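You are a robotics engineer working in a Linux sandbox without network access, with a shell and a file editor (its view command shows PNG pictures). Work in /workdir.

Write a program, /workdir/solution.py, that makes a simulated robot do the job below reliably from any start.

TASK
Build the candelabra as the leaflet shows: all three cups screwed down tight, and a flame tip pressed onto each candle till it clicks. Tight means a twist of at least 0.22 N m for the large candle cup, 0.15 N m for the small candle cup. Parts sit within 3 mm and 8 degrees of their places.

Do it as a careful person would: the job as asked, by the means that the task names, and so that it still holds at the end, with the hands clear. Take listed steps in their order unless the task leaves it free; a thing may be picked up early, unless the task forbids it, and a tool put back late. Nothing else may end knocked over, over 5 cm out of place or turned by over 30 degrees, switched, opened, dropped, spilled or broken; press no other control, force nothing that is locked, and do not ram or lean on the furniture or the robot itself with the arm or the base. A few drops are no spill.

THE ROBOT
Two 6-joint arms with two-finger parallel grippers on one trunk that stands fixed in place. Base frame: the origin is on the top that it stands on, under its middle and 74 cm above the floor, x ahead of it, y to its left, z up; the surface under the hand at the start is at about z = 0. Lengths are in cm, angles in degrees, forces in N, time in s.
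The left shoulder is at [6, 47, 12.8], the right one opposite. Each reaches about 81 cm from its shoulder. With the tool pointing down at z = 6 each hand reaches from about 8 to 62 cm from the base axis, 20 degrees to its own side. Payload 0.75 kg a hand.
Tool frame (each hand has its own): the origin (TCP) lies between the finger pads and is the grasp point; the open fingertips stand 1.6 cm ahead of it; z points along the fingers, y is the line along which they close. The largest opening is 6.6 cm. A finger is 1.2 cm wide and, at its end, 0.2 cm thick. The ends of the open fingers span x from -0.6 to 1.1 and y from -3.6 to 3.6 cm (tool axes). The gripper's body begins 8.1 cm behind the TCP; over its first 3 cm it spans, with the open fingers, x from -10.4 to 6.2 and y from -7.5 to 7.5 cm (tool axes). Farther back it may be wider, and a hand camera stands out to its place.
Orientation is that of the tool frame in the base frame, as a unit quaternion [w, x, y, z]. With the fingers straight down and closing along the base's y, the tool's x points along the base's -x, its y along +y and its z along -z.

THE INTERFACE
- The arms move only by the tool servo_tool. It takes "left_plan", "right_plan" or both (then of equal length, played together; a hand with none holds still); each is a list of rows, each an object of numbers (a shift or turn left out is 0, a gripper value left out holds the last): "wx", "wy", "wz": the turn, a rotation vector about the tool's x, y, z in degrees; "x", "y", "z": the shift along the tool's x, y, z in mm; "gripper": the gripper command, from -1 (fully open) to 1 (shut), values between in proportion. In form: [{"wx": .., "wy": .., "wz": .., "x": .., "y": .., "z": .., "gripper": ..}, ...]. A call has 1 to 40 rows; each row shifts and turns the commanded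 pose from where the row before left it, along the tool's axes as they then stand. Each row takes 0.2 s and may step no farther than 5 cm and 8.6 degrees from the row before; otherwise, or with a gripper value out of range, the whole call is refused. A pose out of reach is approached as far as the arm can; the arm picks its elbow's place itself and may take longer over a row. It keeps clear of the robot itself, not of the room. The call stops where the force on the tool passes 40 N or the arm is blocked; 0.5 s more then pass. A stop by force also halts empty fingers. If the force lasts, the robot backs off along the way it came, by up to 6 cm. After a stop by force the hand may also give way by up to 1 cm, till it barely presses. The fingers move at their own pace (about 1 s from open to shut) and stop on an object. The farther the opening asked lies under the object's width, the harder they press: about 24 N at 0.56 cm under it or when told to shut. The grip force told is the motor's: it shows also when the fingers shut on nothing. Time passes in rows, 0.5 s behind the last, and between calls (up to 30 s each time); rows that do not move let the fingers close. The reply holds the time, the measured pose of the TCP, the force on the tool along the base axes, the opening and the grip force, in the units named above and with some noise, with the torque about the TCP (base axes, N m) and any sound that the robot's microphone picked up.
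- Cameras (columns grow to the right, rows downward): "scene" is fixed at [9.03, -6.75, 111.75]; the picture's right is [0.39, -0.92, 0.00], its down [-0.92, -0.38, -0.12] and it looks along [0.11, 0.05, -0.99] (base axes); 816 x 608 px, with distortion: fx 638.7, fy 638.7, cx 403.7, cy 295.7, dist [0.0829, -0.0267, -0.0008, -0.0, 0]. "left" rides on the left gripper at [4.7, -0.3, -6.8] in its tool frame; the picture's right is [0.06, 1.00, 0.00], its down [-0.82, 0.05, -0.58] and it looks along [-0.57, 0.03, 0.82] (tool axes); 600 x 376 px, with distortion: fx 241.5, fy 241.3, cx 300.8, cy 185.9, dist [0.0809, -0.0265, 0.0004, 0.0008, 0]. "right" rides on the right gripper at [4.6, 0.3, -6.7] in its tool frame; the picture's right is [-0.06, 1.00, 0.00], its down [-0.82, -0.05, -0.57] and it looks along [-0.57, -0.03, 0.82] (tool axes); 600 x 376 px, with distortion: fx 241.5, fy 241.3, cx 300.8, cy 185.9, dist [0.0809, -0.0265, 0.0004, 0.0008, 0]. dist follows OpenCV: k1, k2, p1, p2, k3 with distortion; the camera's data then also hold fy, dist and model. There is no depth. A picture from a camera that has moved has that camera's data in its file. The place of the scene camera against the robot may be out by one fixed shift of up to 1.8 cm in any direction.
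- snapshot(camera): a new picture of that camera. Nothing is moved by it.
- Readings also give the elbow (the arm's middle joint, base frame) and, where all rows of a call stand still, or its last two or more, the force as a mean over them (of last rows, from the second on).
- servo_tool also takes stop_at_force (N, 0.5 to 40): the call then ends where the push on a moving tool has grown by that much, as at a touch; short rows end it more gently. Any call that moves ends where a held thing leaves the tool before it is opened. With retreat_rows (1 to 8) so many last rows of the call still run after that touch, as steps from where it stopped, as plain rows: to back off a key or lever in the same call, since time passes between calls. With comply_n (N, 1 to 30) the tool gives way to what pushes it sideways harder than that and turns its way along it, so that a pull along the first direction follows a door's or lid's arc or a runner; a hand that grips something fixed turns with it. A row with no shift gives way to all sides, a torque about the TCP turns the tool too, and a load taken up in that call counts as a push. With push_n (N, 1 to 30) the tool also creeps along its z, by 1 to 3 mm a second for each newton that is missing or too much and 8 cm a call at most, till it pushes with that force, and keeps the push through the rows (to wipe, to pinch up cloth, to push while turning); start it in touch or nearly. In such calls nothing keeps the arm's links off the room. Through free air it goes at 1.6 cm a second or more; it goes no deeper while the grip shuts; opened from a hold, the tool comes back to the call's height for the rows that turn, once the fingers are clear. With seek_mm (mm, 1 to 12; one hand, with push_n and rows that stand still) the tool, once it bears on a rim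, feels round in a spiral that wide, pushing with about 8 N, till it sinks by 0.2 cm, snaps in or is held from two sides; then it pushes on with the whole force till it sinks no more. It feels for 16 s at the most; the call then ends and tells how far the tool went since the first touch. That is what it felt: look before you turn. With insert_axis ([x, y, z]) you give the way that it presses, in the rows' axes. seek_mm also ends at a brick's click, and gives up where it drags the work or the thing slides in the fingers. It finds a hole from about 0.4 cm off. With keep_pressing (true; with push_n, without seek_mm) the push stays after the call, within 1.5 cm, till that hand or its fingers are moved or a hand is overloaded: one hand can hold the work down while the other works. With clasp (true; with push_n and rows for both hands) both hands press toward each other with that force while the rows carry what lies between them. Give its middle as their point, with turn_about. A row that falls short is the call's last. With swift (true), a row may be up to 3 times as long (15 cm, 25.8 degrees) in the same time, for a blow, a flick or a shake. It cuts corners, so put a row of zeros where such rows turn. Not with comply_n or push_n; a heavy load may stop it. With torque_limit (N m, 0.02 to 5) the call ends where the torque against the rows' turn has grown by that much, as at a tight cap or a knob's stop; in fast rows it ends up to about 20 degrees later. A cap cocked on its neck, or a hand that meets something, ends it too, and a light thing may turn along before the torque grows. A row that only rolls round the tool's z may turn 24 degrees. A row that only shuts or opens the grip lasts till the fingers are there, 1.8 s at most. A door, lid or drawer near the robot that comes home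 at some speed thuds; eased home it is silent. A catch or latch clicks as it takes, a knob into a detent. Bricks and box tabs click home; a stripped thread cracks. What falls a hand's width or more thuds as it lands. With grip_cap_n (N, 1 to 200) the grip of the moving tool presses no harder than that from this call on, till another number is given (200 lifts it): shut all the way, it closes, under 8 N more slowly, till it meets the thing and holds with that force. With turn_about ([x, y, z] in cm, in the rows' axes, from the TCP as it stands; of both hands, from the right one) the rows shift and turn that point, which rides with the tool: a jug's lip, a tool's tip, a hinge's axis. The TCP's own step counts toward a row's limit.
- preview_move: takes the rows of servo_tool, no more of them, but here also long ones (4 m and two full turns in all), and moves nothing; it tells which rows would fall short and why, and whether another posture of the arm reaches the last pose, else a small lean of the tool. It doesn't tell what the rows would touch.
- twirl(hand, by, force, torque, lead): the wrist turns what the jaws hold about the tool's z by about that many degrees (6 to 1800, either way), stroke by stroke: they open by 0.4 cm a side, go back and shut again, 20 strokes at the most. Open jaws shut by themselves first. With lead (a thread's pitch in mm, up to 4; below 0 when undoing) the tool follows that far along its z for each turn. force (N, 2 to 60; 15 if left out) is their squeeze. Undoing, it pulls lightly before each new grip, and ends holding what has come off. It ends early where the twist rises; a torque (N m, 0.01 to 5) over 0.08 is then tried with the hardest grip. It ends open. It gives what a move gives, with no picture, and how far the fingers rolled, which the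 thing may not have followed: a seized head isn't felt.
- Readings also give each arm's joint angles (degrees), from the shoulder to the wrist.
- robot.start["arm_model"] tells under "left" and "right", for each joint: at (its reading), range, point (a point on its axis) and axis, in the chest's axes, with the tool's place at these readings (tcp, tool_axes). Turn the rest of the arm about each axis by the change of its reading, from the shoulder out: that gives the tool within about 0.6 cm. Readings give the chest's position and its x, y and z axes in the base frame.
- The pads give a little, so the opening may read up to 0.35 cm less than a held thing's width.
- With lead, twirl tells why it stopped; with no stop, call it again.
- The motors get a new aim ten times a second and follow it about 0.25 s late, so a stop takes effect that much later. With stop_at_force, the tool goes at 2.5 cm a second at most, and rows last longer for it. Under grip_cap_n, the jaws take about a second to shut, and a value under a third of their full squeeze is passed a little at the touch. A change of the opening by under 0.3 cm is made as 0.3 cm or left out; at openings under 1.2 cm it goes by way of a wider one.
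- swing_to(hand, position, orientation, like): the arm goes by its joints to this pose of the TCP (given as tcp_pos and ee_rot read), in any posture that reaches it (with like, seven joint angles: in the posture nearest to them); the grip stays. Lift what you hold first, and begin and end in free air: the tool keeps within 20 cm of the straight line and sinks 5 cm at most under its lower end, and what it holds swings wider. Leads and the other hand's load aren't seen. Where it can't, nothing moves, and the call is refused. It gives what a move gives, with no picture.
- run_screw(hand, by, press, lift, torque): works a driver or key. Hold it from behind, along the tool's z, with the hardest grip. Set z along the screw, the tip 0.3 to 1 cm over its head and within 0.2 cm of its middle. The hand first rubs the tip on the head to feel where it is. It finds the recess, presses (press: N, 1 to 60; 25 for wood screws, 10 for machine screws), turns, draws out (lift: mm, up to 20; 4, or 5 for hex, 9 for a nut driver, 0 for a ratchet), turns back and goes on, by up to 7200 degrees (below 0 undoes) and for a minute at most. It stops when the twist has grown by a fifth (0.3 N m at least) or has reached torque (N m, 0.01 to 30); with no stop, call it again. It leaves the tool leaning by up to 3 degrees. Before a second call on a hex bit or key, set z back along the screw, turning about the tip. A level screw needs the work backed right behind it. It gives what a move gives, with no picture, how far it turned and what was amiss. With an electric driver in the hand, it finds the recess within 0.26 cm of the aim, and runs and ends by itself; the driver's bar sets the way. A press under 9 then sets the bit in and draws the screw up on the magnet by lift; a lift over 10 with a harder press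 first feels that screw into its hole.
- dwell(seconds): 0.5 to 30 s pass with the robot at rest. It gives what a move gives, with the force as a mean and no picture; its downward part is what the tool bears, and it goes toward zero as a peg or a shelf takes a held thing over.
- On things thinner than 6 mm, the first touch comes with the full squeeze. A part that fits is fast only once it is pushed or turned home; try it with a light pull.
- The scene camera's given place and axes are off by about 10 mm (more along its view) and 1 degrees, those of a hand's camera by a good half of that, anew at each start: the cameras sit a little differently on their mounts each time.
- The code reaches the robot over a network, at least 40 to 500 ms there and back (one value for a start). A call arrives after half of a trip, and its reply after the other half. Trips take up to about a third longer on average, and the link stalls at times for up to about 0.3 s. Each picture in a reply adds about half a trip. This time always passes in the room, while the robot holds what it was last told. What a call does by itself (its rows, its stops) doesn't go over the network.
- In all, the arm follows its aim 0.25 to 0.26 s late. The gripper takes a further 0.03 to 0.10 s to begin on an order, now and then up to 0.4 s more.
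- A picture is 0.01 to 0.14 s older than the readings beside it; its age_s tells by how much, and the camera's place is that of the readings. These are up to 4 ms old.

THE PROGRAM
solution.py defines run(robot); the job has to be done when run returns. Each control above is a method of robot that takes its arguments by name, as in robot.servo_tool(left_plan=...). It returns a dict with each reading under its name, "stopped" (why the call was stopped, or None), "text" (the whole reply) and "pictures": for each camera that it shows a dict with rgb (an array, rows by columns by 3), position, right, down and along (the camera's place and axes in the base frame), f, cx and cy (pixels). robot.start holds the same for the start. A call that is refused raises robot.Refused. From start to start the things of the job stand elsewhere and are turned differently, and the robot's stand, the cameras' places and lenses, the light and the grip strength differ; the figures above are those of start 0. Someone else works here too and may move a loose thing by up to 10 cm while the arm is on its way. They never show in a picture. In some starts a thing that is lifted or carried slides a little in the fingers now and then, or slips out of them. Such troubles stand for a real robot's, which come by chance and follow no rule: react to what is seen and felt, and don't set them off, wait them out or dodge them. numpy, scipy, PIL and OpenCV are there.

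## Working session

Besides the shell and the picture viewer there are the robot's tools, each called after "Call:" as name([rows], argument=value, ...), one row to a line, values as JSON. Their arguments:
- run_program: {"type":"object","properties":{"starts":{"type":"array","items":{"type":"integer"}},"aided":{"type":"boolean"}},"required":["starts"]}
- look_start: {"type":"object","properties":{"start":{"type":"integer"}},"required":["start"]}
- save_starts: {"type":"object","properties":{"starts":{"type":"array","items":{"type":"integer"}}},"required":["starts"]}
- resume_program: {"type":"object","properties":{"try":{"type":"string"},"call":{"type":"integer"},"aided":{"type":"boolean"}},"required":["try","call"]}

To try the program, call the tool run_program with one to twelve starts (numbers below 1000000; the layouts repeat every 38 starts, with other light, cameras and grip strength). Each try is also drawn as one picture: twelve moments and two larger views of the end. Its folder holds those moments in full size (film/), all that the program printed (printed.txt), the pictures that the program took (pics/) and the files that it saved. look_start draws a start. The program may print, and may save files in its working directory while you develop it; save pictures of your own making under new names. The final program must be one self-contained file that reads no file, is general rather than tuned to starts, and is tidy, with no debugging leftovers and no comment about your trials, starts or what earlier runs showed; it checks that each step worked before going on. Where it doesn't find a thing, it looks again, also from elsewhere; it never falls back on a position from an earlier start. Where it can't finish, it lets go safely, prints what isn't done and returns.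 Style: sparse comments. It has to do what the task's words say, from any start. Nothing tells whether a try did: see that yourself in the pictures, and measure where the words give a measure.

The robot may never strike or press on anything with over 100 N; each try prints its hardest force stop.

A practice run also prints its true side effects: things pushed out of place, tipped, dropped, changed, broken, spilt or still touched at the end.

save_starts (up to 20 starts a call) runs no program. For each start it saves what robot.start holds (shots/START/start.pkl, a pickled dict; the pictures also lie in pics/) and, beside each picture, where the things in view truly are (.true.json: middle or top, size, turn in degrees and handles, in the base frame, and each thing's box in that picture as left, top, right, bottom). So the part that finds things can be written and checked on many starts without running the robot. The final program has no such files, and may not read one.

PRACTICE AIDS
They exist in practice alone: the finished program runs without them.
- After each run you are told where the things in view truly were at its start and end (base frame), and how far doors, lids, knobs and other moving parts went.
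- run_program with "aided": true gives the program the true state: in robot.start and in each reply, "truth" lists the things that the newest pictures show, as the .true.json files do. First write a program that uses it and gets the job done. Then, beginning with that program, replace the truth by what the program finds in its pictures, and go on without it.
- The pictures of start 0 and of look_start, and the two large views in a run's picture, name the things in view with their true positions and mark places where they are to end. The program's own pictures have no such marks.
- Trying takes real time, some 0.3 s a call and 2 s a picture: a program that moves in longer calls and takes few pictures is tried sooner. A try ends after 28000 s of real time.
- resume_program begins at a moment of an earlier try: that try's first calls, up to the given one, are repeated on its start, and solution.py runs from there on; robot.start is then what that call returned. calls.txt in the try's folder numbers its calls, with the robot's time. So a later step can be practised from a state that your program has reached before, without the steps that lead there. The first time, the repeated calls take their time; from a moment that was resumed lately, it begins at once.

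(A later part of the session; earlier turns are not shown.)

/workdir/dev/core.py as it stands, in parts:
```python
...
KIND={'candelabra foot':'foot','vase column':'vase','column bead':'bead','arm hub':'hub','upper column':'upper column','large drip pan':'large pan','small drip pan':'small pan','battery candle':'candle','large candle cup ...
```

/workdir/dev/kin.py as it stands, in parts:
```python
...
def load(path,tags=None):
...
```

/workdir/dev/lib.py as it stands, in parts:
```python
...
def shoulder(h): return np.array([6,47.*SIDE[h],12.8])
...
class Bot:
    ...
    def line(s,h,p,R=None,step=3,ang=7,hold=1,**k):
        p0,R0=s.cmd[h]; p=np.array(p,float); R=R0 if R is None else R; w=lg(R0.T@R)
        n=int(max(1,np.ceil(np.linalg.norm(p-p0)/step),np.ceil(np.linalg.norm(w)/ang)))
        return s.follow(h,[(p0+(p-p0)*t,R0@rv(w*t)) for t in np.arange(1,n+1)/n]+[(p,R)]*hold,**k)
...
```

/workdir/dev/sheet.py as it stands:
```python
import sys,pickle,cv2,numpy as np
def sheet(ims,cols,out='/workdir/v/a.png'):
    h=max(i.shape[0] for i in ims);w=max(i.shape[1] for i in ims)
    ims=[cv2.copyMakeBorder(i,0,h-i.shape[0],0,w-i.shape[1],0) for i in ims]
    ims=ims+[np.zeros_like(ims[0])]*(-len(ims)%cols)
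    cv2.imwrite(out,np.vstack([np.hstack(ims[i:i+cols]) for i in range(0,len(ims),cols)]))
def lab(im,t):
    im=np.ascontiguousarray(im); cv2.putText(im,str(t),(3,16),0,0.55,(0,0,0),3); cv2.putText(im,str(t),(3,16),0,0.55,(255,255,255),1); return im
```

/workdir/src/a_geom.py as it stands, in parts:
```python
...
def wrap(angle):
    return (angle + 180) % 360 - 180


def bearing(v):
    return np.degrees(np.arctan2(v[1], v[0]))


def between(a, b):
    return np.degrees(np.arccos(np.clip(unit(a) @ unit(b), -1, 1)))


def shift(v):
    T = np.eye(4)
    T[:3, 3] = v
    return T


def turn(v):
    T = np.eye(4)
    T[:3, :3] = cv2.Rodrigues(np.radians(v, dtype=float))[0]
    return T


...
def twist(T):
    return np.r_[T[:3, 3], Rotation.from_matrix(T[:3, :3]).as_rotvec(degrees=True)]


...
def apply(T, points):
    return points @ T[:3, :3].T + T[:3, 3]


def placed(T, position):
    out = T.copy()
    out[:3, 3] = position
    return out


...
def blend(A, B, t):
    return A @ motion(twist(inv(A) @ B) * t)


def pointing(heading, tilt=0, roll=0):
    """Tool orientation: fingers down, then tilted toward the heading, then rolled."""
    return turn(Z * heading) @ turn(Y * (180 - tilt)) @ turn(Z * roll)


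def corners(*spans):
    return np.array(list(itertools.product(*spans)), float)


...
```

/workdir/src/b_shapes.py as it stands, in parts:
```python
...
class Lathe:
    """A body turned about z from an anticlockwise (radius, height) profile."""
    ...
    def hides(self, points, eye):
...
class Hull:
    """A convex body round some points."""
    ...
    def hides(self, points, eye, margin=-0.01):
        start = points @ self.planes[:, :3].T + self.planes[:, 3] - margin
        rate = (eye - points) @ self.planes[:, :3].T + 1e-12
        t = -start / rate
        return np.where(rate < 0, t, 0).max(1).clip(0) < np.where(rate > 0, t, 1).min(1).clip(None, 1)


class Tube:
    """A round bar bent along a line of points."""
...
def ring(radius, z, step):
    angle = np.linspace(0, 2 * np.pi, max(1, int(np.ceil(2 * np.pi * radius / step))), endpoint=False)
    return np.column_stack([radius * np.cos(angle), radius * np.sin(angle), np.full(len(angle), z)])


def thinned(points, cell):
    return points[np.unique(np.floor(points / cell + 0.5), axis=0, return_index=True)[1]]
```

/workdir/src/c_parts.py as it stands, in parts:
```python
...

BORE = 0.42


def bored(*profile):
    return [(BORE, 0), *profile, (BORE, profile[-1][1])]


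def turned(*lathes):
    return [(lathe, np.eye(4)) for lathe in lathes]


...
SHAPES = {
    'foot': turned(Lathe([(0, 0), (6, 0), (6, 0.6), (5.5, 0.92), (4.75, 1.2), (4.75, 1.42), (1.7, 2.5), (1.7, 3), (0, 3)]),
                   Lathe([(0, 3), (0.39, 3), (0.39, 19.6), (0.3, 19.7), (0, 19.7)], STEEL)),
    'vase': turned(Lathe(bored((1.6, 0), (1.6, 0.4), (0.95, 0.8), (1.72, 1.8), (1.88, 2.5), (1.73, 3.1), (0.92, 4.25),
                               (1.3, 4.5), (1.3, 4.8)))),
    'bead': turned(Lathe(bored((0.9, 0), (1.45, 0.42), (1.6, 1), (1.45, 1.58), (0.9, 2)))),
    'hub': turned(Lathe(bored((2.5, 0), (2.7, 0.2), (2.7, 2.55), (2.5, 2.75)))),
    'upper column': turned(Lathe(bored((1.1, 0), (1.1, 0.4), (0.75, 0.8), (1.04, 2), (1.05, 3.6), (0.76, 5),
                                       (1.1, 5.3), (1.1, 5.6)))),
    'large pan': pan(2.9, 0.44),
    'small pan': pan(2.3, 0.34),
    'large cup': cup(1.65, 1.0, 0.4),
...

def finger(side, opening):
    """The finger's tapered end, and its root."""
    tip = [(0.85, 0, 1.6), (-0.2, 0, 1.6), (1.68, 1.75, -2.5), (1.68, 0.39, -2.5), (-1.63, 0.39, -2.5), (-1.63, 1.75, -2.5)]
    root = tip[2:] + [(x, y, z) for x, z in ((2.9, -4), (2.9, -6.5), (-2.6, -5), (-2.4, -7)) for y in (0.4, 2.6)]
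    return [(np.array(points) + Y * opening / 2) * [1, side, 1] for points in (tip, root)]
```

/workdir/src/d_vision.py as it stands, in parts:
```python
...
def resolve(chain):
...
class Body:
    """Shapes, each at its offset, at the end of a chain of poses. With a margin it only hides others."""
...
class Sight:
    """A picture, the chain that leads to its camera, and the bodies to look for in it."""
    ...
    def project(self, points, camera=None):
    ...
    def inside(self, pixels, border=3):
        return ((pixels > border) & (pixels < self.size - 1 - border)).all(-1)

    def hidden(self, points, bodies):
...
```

```bash
cd /workdir
cd src; python3 - <<'E'
s=open('c_parts.py').read()
s=s.replace('''BORE = 0.42
''','''BORE, SOCKET, STUD = 0.43, 1.76, 6.36
''')
s=s.replace('''    'hub': turned(Lathe(bored((2.5, 0), (2.7, 0.2), (2.7, 2.55), (2.5, 2.75)))),
''','''    'hub': turned(Lathe(bored((2.5, 0), (2.7, 0.2), (2.7, 2.55), (2.5, 2.75))))
    + [(Hull(corners((-0.41, 0.41), (-0.41, 0.41), (2.74, 2.755)), DARK), shift(X * x)) for x in (SOCKET, -SOCKET)],
''')
s=s.replace('''    'small pan': pan''','''    'arm': turned(Hull(corners((-0.4, 0.4), (-0.4, 0.4), (0, 2.95))),
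                  Tube([(0, 0, 2.95), (0.17, 0, 3.5), (0.53, 0, 3.8), (1.32, 0, 4.05), (3.42, 0, 2.99), (4.69, 0, 2.91),
                        (5.89, 0, 3.27), (STUD, 0, 3.9)], 0.38))
    + [(Lathe([(0, 3.79), (0.46, 3.79), (0.9, 4.2), (0.9, 5.18), (0, 5.18)]), shift(X * STUD)),
       (Lathe([(0, 5.18), (0.29, 5.18), (0.29, 6.63), (0, 6.63)], STEEL), shift(X * STUD))],
    'small pan': pan''')
a=s.index("def finger")
s=s[:a]+'''CLOUDS = {kind: np.vstack([apply(T, shape.cloud) for shape, T in shapes]) for kind, shapes in SHAPES.items()}

# The gripper in tool axes. A finger's y counts from the side of the opening.
FINGER_END = [(0.85, 0, 1.6), (-0.2, 0, 1.6)] + [(x, y, -2.5) for x in (1.68, -1.63) for y in (0.39, 1.75)]
FINGER_ROOT = FINGER_END[2:] + [(x, y, z) for x, z in ((2.9, -4), (2.9, -6.5), (-2.6, -5), (-2.4, -7))
                                for y in (0.45, 2.6)]
FINGERS = [[(Hull(np.array(points) * [1, side, 1], DARK), side) for side in (1, -1)]
           for points in (FINGER_END, FINGER_ROOT)]
BOXES = np.array([[(-2.4, 2.4), (-7.5, 7.5), (-9.4, -6.9)], [(-10.4, -2), (-2.4, 2.4), (-13.6, -8.3)],
                  [(2, 6.3), (-1.2, 1.2), (-9.5, -6)], [(-3.2, 3.2), (-3.5, 3.5), (-23, -9)]])
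HOUSING = turned(*(Hull(corners(*box), DARK) for box in BOXES))
FOREARM = np.array([[(-3.5, 3.5), (-4, 4), (-4, 32)]])
WIDEST = 6.6


def fingers(opening, pieces=FINGERS):
    return [(hull, shift(Y * side * opening / 2)) for piece in pieces for hull, side in piece]
'''
open('c_parts.py','w').write(s)
E
cat > e_arm.py <<'E'
# ---------------------------------------------------------------- the arms

AXES = (Z, Y, Y, Z, Y, Z)
LINKS = [shift(v) for v in (0, 0, (6, 0, 30), (0, 0, 30), 0, 0)]
HAND = shift((0, 0, 20))
LIMITS = np.array([[-175, -104, 2, -175, -105, -175], [175, 70, 178, 175, 126, 175]])
FRICTION = np.array([0.35, 0.8, 0.6, 0.4, 0.3, 0.6])


class Trouble(Exception):
    """A step did not work out."""


def forward(q, count=6):
    T = np.eye(4)
    for link, axis, angle in zip(LINKS[:count], AXES, q):
        T = T @ link @ turn(axis * angle)
    return T @ HAND if count == 6 else T


def backward(T):
    """Joint angles, with the wrist bent either way, for a tool pose seen from the shoulder."""
    wrist, upper = T[:3, 3] - 20 * T[:3, 2], np.hypot(6, 30)
    bend = (wrist @ wrist - upper ** 2 - 900) / (60 * upper)
    if abs(bend) > 1:
        return []
    bend, lean = np.arccos(bend), np.arctan2(6, 30)
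    rise = np.arctan2(np.hypot(*wrist[:2]), wrist[2]) - np.arctan2(30 * np.sin(bend), upper + 30 * np.cos(bend))
    q = np.array([bearing(wrist), np.degrees(rise - lean), np.degrees(bend + lean)])
    M = forward(q, 3)[:3, :3].T @ T[:3, :3]
    a, b, c = bearing(M[:2, 2]), between(M[:, 2], Z), bearing((-M[2, 0], M[2, 1]))
    return [np.r_[q, a, b, c], np.r_[q, wrap(a + 180), -b, wrap(c + 180)]]


def nearest(options, q):
    return min(options, key=lambda other: abs(other - q).sum(), default=None)


def sag(q):
    """How far the motors' aim has to lead the joints against the arm's weight."""
    return np.array([0, -0.025 * np.hypot(*forward(q, 4)[:2, 3]), -0.55, 0, 0, 0])


class Link:
    """The line to the robot, with its latest readings."""

    def __init__(self, robot):
        self.robot, self.readings, self.clicks = robot, robot.start, 0

    def call(self, name, **arguments):
        try:
            reply = getattr(self.robot, name)(**arguments)
        except self.robot.Refused as refusal:
            raise Trouble(f'{name} was refused: {refusal}') from refusal
        if 'left_tcp_pos' in reply:
            self.readings = reply
        self.clicks += 'click' in str(reply.get('sound', ''))
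        return reply


class Arm:
    """One arm. 'Read' poses are the robot's own; all others are corrected by the calibration."""

    def __init__(self, link, name, side):
        self.link, self.name, self.side = link, name, side
        self.shoulder = shift((6, 47 * side, 12.8))
        self.base = Var(self.shoulder, (0.5, 0.3, 0.1), 0.5)
        self.offsets = [Var(np.eye(4), 0, 2 * axis) for axis in AXES]
        self.told_mount = inv(self.read) @ told_pose(link.readings['pictures'][name])
        self.mount = Var(self.told_mount, 0.6, 0.3)
        self.correction = np.zeros(6)
        self.held = None
        self.forget_aim()

    @property
    def read(self):
        w, x, y, z = self.link.readings[self.name + '_ee_rot']
        T = shift(self.link.readings[self.name + '_tcp_pos'])
        T[:3, :3] = Rotation.from_quat([x, y, z, w]).as_matrix()
        return T

    @property
    def joints(self):
        mirror = -self.side
        return np.delete(self.link.readings[self.name + '_joint angles'], 2) * [mirror, 1, 1, mirror, 1, mirror]

    @property
    def opening(self):
        return self.link.readings[self.name + '_gripper_width']

    @property
    def pose(self):
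        return resolve(self.chain())[0]

    def chain(self, read=None):
        q, links = self.joints, [self.base]
        for link, axis, angle, offset in zip(LINKS, AXES, q, self.offsets):
            links += [link @ turn(axis * angle), offset]
        return links + [HAND @ inv(self.shoulder @ forward(q)) @ (self.read if read is None else read)]

    def calibration(self):
        return [self.base, self.mount, *self.offsets]

    def adopt_calibration(self):
        self.correction = np.array([twist(offset.T)[3:] @ axis for offset, axis in zip(self.offsets, AXES)])

    def frame(self, q, count=6):
        return self.base.T @ forward(q + self.correction, count)

    def solutions(self, T, margin=4):
        options = [q - self.correction for q in backward(inv(self.base.T) @ T)]
        return [q for q in options if (q > LIMITS[0] + margin).all() and (q < LIMITS[1] - margin).all() and q[2] > 20]

    def forget_aim(self):
        self.aim = self.shoulder @ forward(self.joints + sag(self.joints))

    def play(self, aims, **options):
        """Sends the motors' aim through these read poses. False if the robot stopped short."""
        for k in range(0, len(aims), 40):
            chunk = aims[k:k + 40]
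            steps = [twist(inv(A) @ B) * [10, 10, 10, 1, 1, 1] for A, B in zip([self.aim] + chunk, chunk)]
            plan = [dict(zip(('x', 'y', 'z', 'wx', 'wy', 'wz'), map(float, step))) for step in steps]
            if self.link.call('servo_tool', **{self.name + '_plan': plan}, **options)['stopped']:
                self.forget_aim()
                return False
            self.aim = chunk[-1]
        return True

    def follow(self, path):
        """Moves through joint positions, straight from each to the next."""
        q = self.joints + sag(self.joints)
        tracked = nearest(backward(inv(self.shoulder) @ self.aim), q)
        if tracked is not None and abs(tracked - q).max() < 5:
            q = q + np.clip(tracked - q, -FRICTION, FRICTION)
        self.aim, aims = self.shoulder @ forward(q), []
        for goal in path:
            goal = goal + sag(goal)
            dense = [self.shoulder @ forward(q + (goal - q) * t) for t in np.linspace(0, 1, 9)]
            pace = max(max(norm(d[:3]) / 4, norm(d[3:]) / 7.5) for d in (twist(inv(A) @ B) for A, B in zip(dense, dense[1:])))
            count = int(max(8 * pace, abs(goal - q).max() / 10)) + 1
            shares = np.r_[0.35, np.arange(1, count), count - 0.35, count] / count
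            aims += [self.shoulder @ forward(q + (goal - q) * t) for t in shares]
            q = goal
        if not self.play(aims + aims[-1:]):
            raise Trouble('the arm met something on its way')

    def push(self, shift_by, turn_by=np.zeros(3), pace=2.0, **options):
        """Shifts and turns the aim by so much, in base axes."""
        q = self.joints
        back = (self.shoulder @ forward(q) @ inv(self.frame(q)))[:3, :3]
        goal = placed(turn(back @ turn_by) @ self.aim, self.aim[:3, 3] + back @ shift_by)
        count = int(max(norm(shift_by) / pace, norm(turn_by) / 7)) + 1
        return self.play([blend(self.aim, goal, (k + 1) / count) for k in range(count)], **options)

    def error(self, goal, point=np.zeros(3)):
        """The shift that a point in tool axes still has to make, and the tool's turn, in base axes."""
        now = self.pose
        return apply(goal, point) - apply(now, point), twist(goal @ inv(now))[3:]

    def slide(self, goal, within=0.3, pace=2.0):
        """Goes straight to a pose nearby."""
        for _ in range(4):
            gap, angle = self.error(goal)
            if norm(gap) < within and norm(angle) < 1:
                return
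            if not self.push(gap, angle, pace):
                raise Trouble('the hand met something')

    def creep(self, goal, way, distances, point=np.zeros(3), free=0.0, give=0.2):
        """Closes in on goal along a way, in steps that keep a point of the tool on its line.

        Nearer than free, it stops where the tool falls behind by give. Returns the distance left.
        """
        due = self.error(goal, point)[0] @ way
        for distance in distances:
            gap, angle = self.error(goal, point)
            left = gap @ way
            if due > free:
                due += 0.8 * (left - due)
            elif left - due > give:
                return left
            angle = 0.5 * angle * (norm(angle) > 0.4)
            swing = np.cross(np.radians(angle), self.pose[:3, :3] @ point)
            if not self.push(0.65 * (gap - left * way) + (due - distance) * way - swing, angle, 0.5):
                raise Trouble('the hand met something')
            due = distance
        return self.error(goal, point)[0] @ way

    def grip(self, opening, force=200):
        plan = [{'gripper': float(np.clip(1 - 2 * opening / WIDEST, -1, 1))}]
        self.link.call('servo_tool', **{self.name + '_plan': plan}, grip_cap_n=force)

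    def look(self):
        """A new picture, and the chain to the hand as it stood then."""
        picture = self.link.call('snapshot', camera=self.name)['pictures'][self.name]
        hand = self.chain(told_pose(picture) @ inv(self.told_mount)) + [Var(np.eye(4), 0.08, 0.15)]
        sight = Sight(picture, hand + [self.mount], [Body(fingers(self.opening), hand, 0.06)])
        sight.hand = hand
        return sight

    def body(self, hand=None):
        return Body(fingers(self.opening) + HOUSING, hand or self.chain(), 0.15)

    def cloud(self):
        forearm = np.vstack([ring(4, z, 2.5) for z in np.arange(-4, 33, 2.5)])
        points = np.vstack([apply(T, hull.cloud) for hull, T in self.body().shapes])
        if self.held:
            points = np.vstack([points, apply(self.held.var.T, CLOUDS[self.held.kind])])
        return thinned(np.vstack([apply(self.pose, points), apply(self.frame(self.joints, 3), forearm)]), 0.8)


def told_pose(picture):
    u, _, v = np.linalg.svd(np.column_stack([picture['right'], picture['down'], picture['along']]))
    T = shift(picture['position'])
    T[:3, :3] = u @ v
    return T
E
cat > f_plan.py <<'E'
# ---------------------------------------------------------------- keeping clear of things

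def box_distance(points, boxes):
    beyond = np.maximum(boxes[:, :, 0] - points[:, None], points[:, None] - boxes[:, :, 1])
    return (norm(beyond.clip(0), axis=2) + beyond.max(2).clip(None, 0)).min(initial=99)


class Space:
    """Tells how much room an arm has among some points, and finds ways through them."""

    def __init__(self, arm, points, opening=None, load=None):
        self.arm, self.points, self.load = arm, points, load
        self.tall = points[points[:, 2] > 8]
        self.fingers = fingers(arm.opening if opening is None else opening)
        self.extremes = np.vstack([apply(T, hull.points) for hull, T in self.fingers + HOUSING])
        if load is not None:
            self.fingers = self.fingers + [(Hull(load[ConvexHull(load).vertices][::3]), np.eye(4))]
            self.extremes = np.vstack([self.extremes, self.fingers[-1][0].points])

    def gaps(self, T):
        """Room round the fingers with their load, and round the gripper's housing."""
        centre = apply(T, -9 * Z)
        near = apply(inv(T), self.points[(abs(self.points - centre) < 20).all(1)])
        front = near[(abs(near) < 10).all(1)]
        heights = apply(T, self.extremes)[:, 2]
        low = self.extremes[:, 2] > -3
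        return (min(heights[low].min(), *(hull.distance(front - F[:3, 3]).min(initial=99) for hull, F in self.fingers)),
                min(heights[~low].min(), box_distance(near, BOXES)))

    def forearm_gap(self, q):
        T = self.arm.frame(q, 3)
        return min(box_distance(apply(inv(T), self.tall), FOREARM), apply(T, 30 * Z)[2] - 4)

    def room(self, q):
        return min(*self.gaps(self.arm.frame(q)), self.forearm_gap(q))

    def open_between(self, a, b, margin, ends):
        """Whether a straight move has the margin; round the ends it may be as tight as they are."""
        sweep = abs(b - a) @ [1.0, 1.0, 0.9, 0.3, 0.4, 0.2] + 1e-6
        t = 0
        while True:
            q = a + (b - a) * min(t, 1)
            need = min(margin, *(tight - 0.2 + 0.05 * norm(q - end) for end, tight in ends))
            spare = self.room(q) - need
            if spare < 0 or t >= 1:
                return spare >= 0
            t += np.clip(spare, 1.0, 4.0) / sweep

    def route(self, goal, margin=2.0):
        """Joint positions that lead to goal."""
        start = self.arm.joints
        ends = [(q, self.room(q)) for q in (start, goal)]

        def leg(a, b):
            stops = [a, *wrist_crossing(a, b), b]
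            return stops[1:] if all(self.open_between(p, q, margin, ends) for p, q in zip(stops, stops[1:])) else None

        direct = leg(start, goal)
        if direct:
            return direct
        dice = np.random.default_rng(0)
        trees = [[(start, [start])], [(goal, [goal])]]
        for attempt in range(500):
            grown, other = trees[attempt % 2], trees[1 - attempt % 2]
            q, trail = grown[dice.integers(len(grown)) if attempt > 20 else 0]
            new = q + (other[0][0] - q) * dice.uniform(0, 0.6) + dice.normal(size=6) * [12, 8, 8, 10, 10, 10]
            new = np.clip(new - np.array([0, 22, 4, 0, 0, 0]) * dice.random(), LIMITS[0] + [0, 0, 25, 5, 5, 5], LIMITS[1] - 8)
            if abs(new[4]) < 12 or self.room(new) < margin or not leg(q, new):
                continue
            grown.append((new, trail + [new]))
            for q, rest in sorted(other, key=lambda node: norm(node[0] - new))[:3]:
                if leg(new, q):
                    stops = (trail + [new] + rest[::-1])[::-1 if attempt % 2 else 1]
                    path, i = [], 0
                    while i < len(stops) - 1:
                        j = next((j for j in range(len(stops) - 1, i + 1, -1) if leg(stops[i], stops[j])), i + 1)
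                        path, i = path + wrist_crossing(stops[i], stops[j]) + [stops[j]], j
                    return path
        raise Trouble(f'the {self.arm.name} arm finds no free way')


def wrist_crossing(a, b):
    """Two stops that take the wrist through straight by its middle joint alone."""
    if a[4] * b[4] >= 0:
        return []
    middle = a + (b - a) * a[4] / (a[4] - b[4])
    return [np.r_[middle[:4], np.sign(q[4]) * 9, middle[5]] for q in (a, b)]


def strain(q):
    """How ill a posture suits fine work: stretched, wrist near straight, or near a joint's end."""
    spare = np.minimum(q - LIMITS[0], LIMITS[1] - q)
    return (max(0, 60 - q[2]) / 20) ** 2 + (max(0, 28 - abs(q[4])) / 8) ** 2 + ((20 - spare).clip(0) ** 2).sum() / 200
E
```

```text
(no output)
```

```bash
cd /workdir/dev; cat > t10.py <<'E'
from core import *
import json
S0=pickle.load(open('../shots/0/start.pkl','rb'))
class R: start=S0
link=Link(R); arms=[Arm(link,'left',1),Arm(link,'right',-1)]
P=[]
for s in range(38):
    for c in('scene','left','right'):
        t=json.load(open(f'../shots/{s}/pics/000_{c}.true.json')); t=t if isinstance(t,list) else t['things']
        P+=[tuple(x['centre'][:2]) for x in t if x['name'] in KIND]
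P=np.array(list(set(P))); print(len(P))
V=[(30,20,26,-90,0),(15,22,26,-45,5),(42,24,26,-135,15),(20,8,26,0,0),(38,10,25,-15,25),(30,32,22,10,10),(44,36,22,-30,20),(34,36,22,-165,0),(26,22,24,70,0),(36,50,20,20,0)]
gx,gy=np.meshgrid(np.arange(0,70.),np.arange(65,-65.,-1),indexing='ij'); G=np.column_stack([gx.ravel(),gy.ravel(),np.full(gx.size,2.)])
cnt=np.zeros(len(G)); foot=np.zeros((2,len(G)))
for i,a in enumerate(arms):
    for x,y,z,h,t in V:
        T=placed(pointing(h*a.side,t),(x,y*a.side,z)); q=a.solutions(T)
        if i==0: print((x,y,z,h,t),q[0].round() if q else None)
        S=Sight(S0['pictures'][a.name],[T,a.mount],[Body(fingers(6.6),[T],.15)])
        d=G-S.pose[:3,3]; ok=S.inside(S.project(G),10)&(d@S.pose[:3,2]>5)&~S.hidden(G,S.bodies)
        cnt+=ok&(norm(d,axis=1)<45); foot[i]+=ok&(norm(d,axis=1)<60)
ims=[]
for c in (cnt,foot[0],foot[1]):
    im=cv2.resize(cv2.applyColorMap((c.reshape(gx.shape)[::-1]*36).clip(0,255).astype(np.uint8),cv2.COLORMAP_JET),None,fx=5,fy=5,interpolation=0)
    for x,y in P: cv2.circle(im,(int((65.5-y)*5),int((69.5-x)*5)),1,(0,0,0),-1)
    ims.append(im)
sheet(ims,2)
k=cKDTree(G[:,:2]).query(P)[1]; print(np.bincount(cnt[k].astype(int)))
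E
python3 t10.py
```

```text
598
(30, 20, 26, -90, 0) [-48.   1.  83.  -0.  96.  42.]
(15, 22, 26, -45, 5) [-72. -20. 105.   2.  91. -27.]
(42, 24, 26, -135, 15) [-26.  17.  62. -15. 105. 106.]
(20, 8, 26, 0, 0) [-70.  11.  69.   0. 100. -70.]
(38, 10, 25, -15, 25) [-56.  12.  73.  17.  76. -42.]
(30, 32, 22, 10, 10) [-37. -19. 112.   7.  81. -48.]
(44, 36, 22, -30, 20) [-13.  -6. 100.  -6.  66.  18.]
(34, 36, 22, -165, 0) [-21. -11. 104.  -0.  87. 144.]
(26, 22, 24, 70, 0) [ -51.   -8.   96.    0.   91. -121.]
(36, 50, 20, 20, 0) [  6. -11. 107.   0.  84. -14.]
[  8  33  66  78 117 144  72  46  17  16   1]
```

View /workdir/v/a.png

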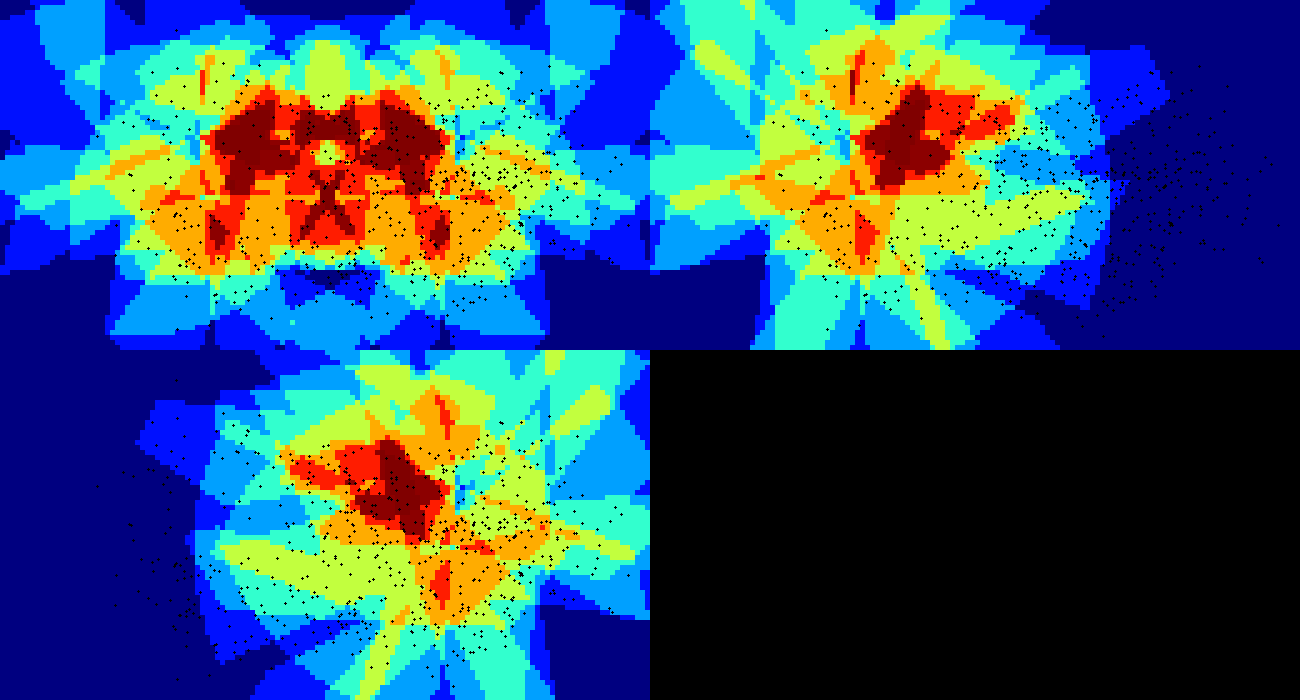

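```bash
cd /workdir/dev; cat > t11.py <<'E'
exec(open('t10.py').read().split('V=[')[0])
rng=np.random.default_rng(0)
gx,gy=np.meshgrid(np.arange(0,70.,1.5),np.arange(-64.5,65,1.5),indexing='ij'); G=np.column_stack([gx.ravel(),gy.ravel(),np.full(gx.size,2.)])
d=cKDTree(np.vstack([P,P*[1,-1]])).query(G[:,:2])[0]; W=np.where(d<3,1,np.where(d<8,.25,0))*(np.hypot(G[:,0]-6,abs(G[:,1])-47)>12)*(np.hypot(*G[:,:2].T)>6)
C=[]
while len(C)<900:
    v=(rng.integers(8,48),rng.integers(8,56),0,rng.integers(-12,12)*15,rng.choice([0,0,15,30,45])); z=(26 if v[1]<32 else 22)+(2 if v[0]>42 else 0); v=(v[0],v[1],z,v[3],v[4])
    a=arms[0]; T=placed(pointing(v[3],v[4]),v[:3]); q=[q for q in a.solutions(T,12) if q[4]>20 and q[2]>45]
    if not q: continue
    E=apply(T,np.vstack([h.points for h,_ in HOUSING]))
    if np.hypot(*E[:,:2].T).min()<10 or np.hypot(E[:,0]-6,E[:,1]-47).min()<19 or ((E[:,0]>52)&(E[:,2]<30)).any() or E[:,2].min()<z-1: continue
    S=Sight(S0['pictures']['left'],[T,a.mount],[Body(fingers(6.6),[T],.2)])
    d=G-S.pose[:3,3]; r=norm(d,axis=1); ok=S.inside(S.project(G),12)&(d@S.pose[:3,2]>5)&~S.hidden(G,S.bodies)
    # own base and mast hide things
    for c,rad,hh in (((6,47),9,25),((0,0),4,60)): ok&=~Lathe([(0,0),(rad,0),(rad,hh),(0,hh)]).hides(G-[*c,0],S.pose[:3,3]-[*c,0]) if len(C)<0 else True
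    w=(ok*np.clip((55-r)/15,0,1)).reshape(gx.shape); C.append((v,q[0],(w+w[:,::-1]).ravel()))
A=np.array([c[2] for c in C]); f=lambda n:(np.exp(-1.1*n)*W).sum(-1)
sel=[]
for k in range(10): sel.append(int(f(A[sel].sum(0)+A).argmin()))
for it in range(3):
    for k in range(10): o=sel[:k]+sel[k+1:]; sel[k]=int(f(A[o].sum(0)+A).argmin())
sel.sort(key=lambda i:C[i][1][5])
for i in sel: print(tuple(map(int,C[i][0])),C[i][1].round())
n=A[sel].sum(0); k=cKDTree(G[:,:2]).query(P)[1]; print(np.bincount(n[k].round().astype(int)))
E
python3 t11.py
```

```text
598
(33, 29, 26, 105, 0) [ -34.   -6.   91.    0.   95. -139.]
(28, 30, 26, 90, 0) [ -38.  -15.  100.    0.   95. -128.]
(39, 34, 22, 45, 30) [-38.  -6. 103.  30.  80. -87.]
(44, 21, 28, 0, 0) [-34.  24.  45.   0. 110. -34.]
(30, 24, 26, -75, 0) [-44.  -5.  90.  -0.  95.  31.]
(33, 11, 26, -90, 0) [-53.  20.  57.  -0. 104.  37.]
(31, 22, 26, -90, 0) [-45.  -1.  85.  -0.  96.  45.]
(33, 42, 22, -135, 0) [-10. -16. 108.  -0.  88. 125.]
(42, 54, 22, -120, 0) [ 11.   1.  90.  -0.  89. 131.]
(28, 21, 26, 165, 15) [-45.   5.  79.  -8. 109. 148.]
[  0   0   7  97 229 205  42  18]
```

```bash
cd /workdir/src; cat > h_bench.py <<'E'
# ---------------------------------------------------------------- the bench: what is where

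# Where the left hand looks from: x, y, z, heading, tilt. The right hand mirrors it.
SURVEY = [(33, 29, 26, 105, 0), (28, 30, 26, 90, 0), (39, 34, 22, 45, 30), (44, 21, 28, 0, 0), (22, 20, 26, -45, 40),
          (30, 24, 26, -75, 0), (33, 11, 26, -90, 0), (38, 20, 26, -105, 35), (33, 42, 22, -135, 0),
          (42, 54, 22, -120, 0), (28, 21, 26, 165, 15)]
REST = (27, 45, 24, -30, 0)


def pillar(x, y, radius, low, high):
    return np.vstack([ring(radius, z, 1.5) for z in np.arange(low, high, 1.5)]) + [x, y, 0]


STAND = np.vstack([pillar(0, 0, 4.8, 0.5, 12), pillar(0, 0, 3, 12, 65)]
                  + [pillar(6, y, radius, 1, high) for y in (47, -47) for radius, high in ((11, 2), (7.5, 22))])
UNSEEN = np.vstack([corners(range(8, 48, 2), range(-22, 22, 2), [20]), corners(range(53, 70, 2), range(-40, 40, 2), [10, 18, 26])])


def station(arm, x, y, z, heading, tilt):
    return max(arm.solutions(placed(pointing(heading * arm.side, tilt), (x, y * arm.side, z))), key=lambda q: q[4])
E
cat > /workdir/dev/harness.py <<'E'
import sys; sys.path.insert(0,'/workdir/dev')
from core import *
import core,traceback
LOG=[]; STATE=dict(truth=None,n=0,t0=time.process_time())
_call=Link.call
def call(self,name,**k):
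    r=_call(self,name,**k); STATE['n']+=1
    if r.get('truth'): STATE['truth']=r['truth']
    if r['stopped']: print(f"#{STATE['n']} STOP {name}:",r['stopped'])
    for key in r:
        if 'sound' in key or 'heard' in key: print(f"#{STATE['n']} SOUND",key,r[key])
    if name=='snapshot': LOG.append(dict(n=STATE['n'],cam=k['camera'],pic=r['pictures'][k['camera']],state={a:b for a,b in self.readings.items() if a not in('pictures','text','truth')},truth=r.get('truth')))
    return r
Link.call=call
def save(robot): pickle.dump(dict(start=robot.start,log=LOG),open('log.pkl','wb'))
E
cat > /workdir/solution.py <<'E'
import sys; sys.path.insert(0,'/workdir/dev')
from harness import *
def run(robot):
    link=Link(robot); arms=[Arm(link,'left',1),Arm(link,'right',-1)]
    def go(a,q):
        o=arms[1-arms.index(a)]; t=time.process_time()
        path=Space(a,np.vstack([STAND,UNSEEN,o.cloud()])).route(q); a.follow(path)
        print(a.name,len(path),round(time.process_time()-t,2),a.joints-q)
    try:
        for a in arms: a.follow([a.joints-[0,9,0,0,0,0]])
        go(arms[1],station(arms[1],*REST))
        for a in arms:
            for v in SURVEY: go(a,station(a,*v)); a.look()
            go(a,station(a,*REST))
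        a=arms[1]
        for k in range(4):
            link.call('dwell',seconds=.5); s=a.look(); print(a.read[:3,3],told_pose(LOG[-1]['pic'])[:3,3])
    except Trouble as e: print('TROUBLE',e)
    save(robot)
E
```

```text
(no output)
```

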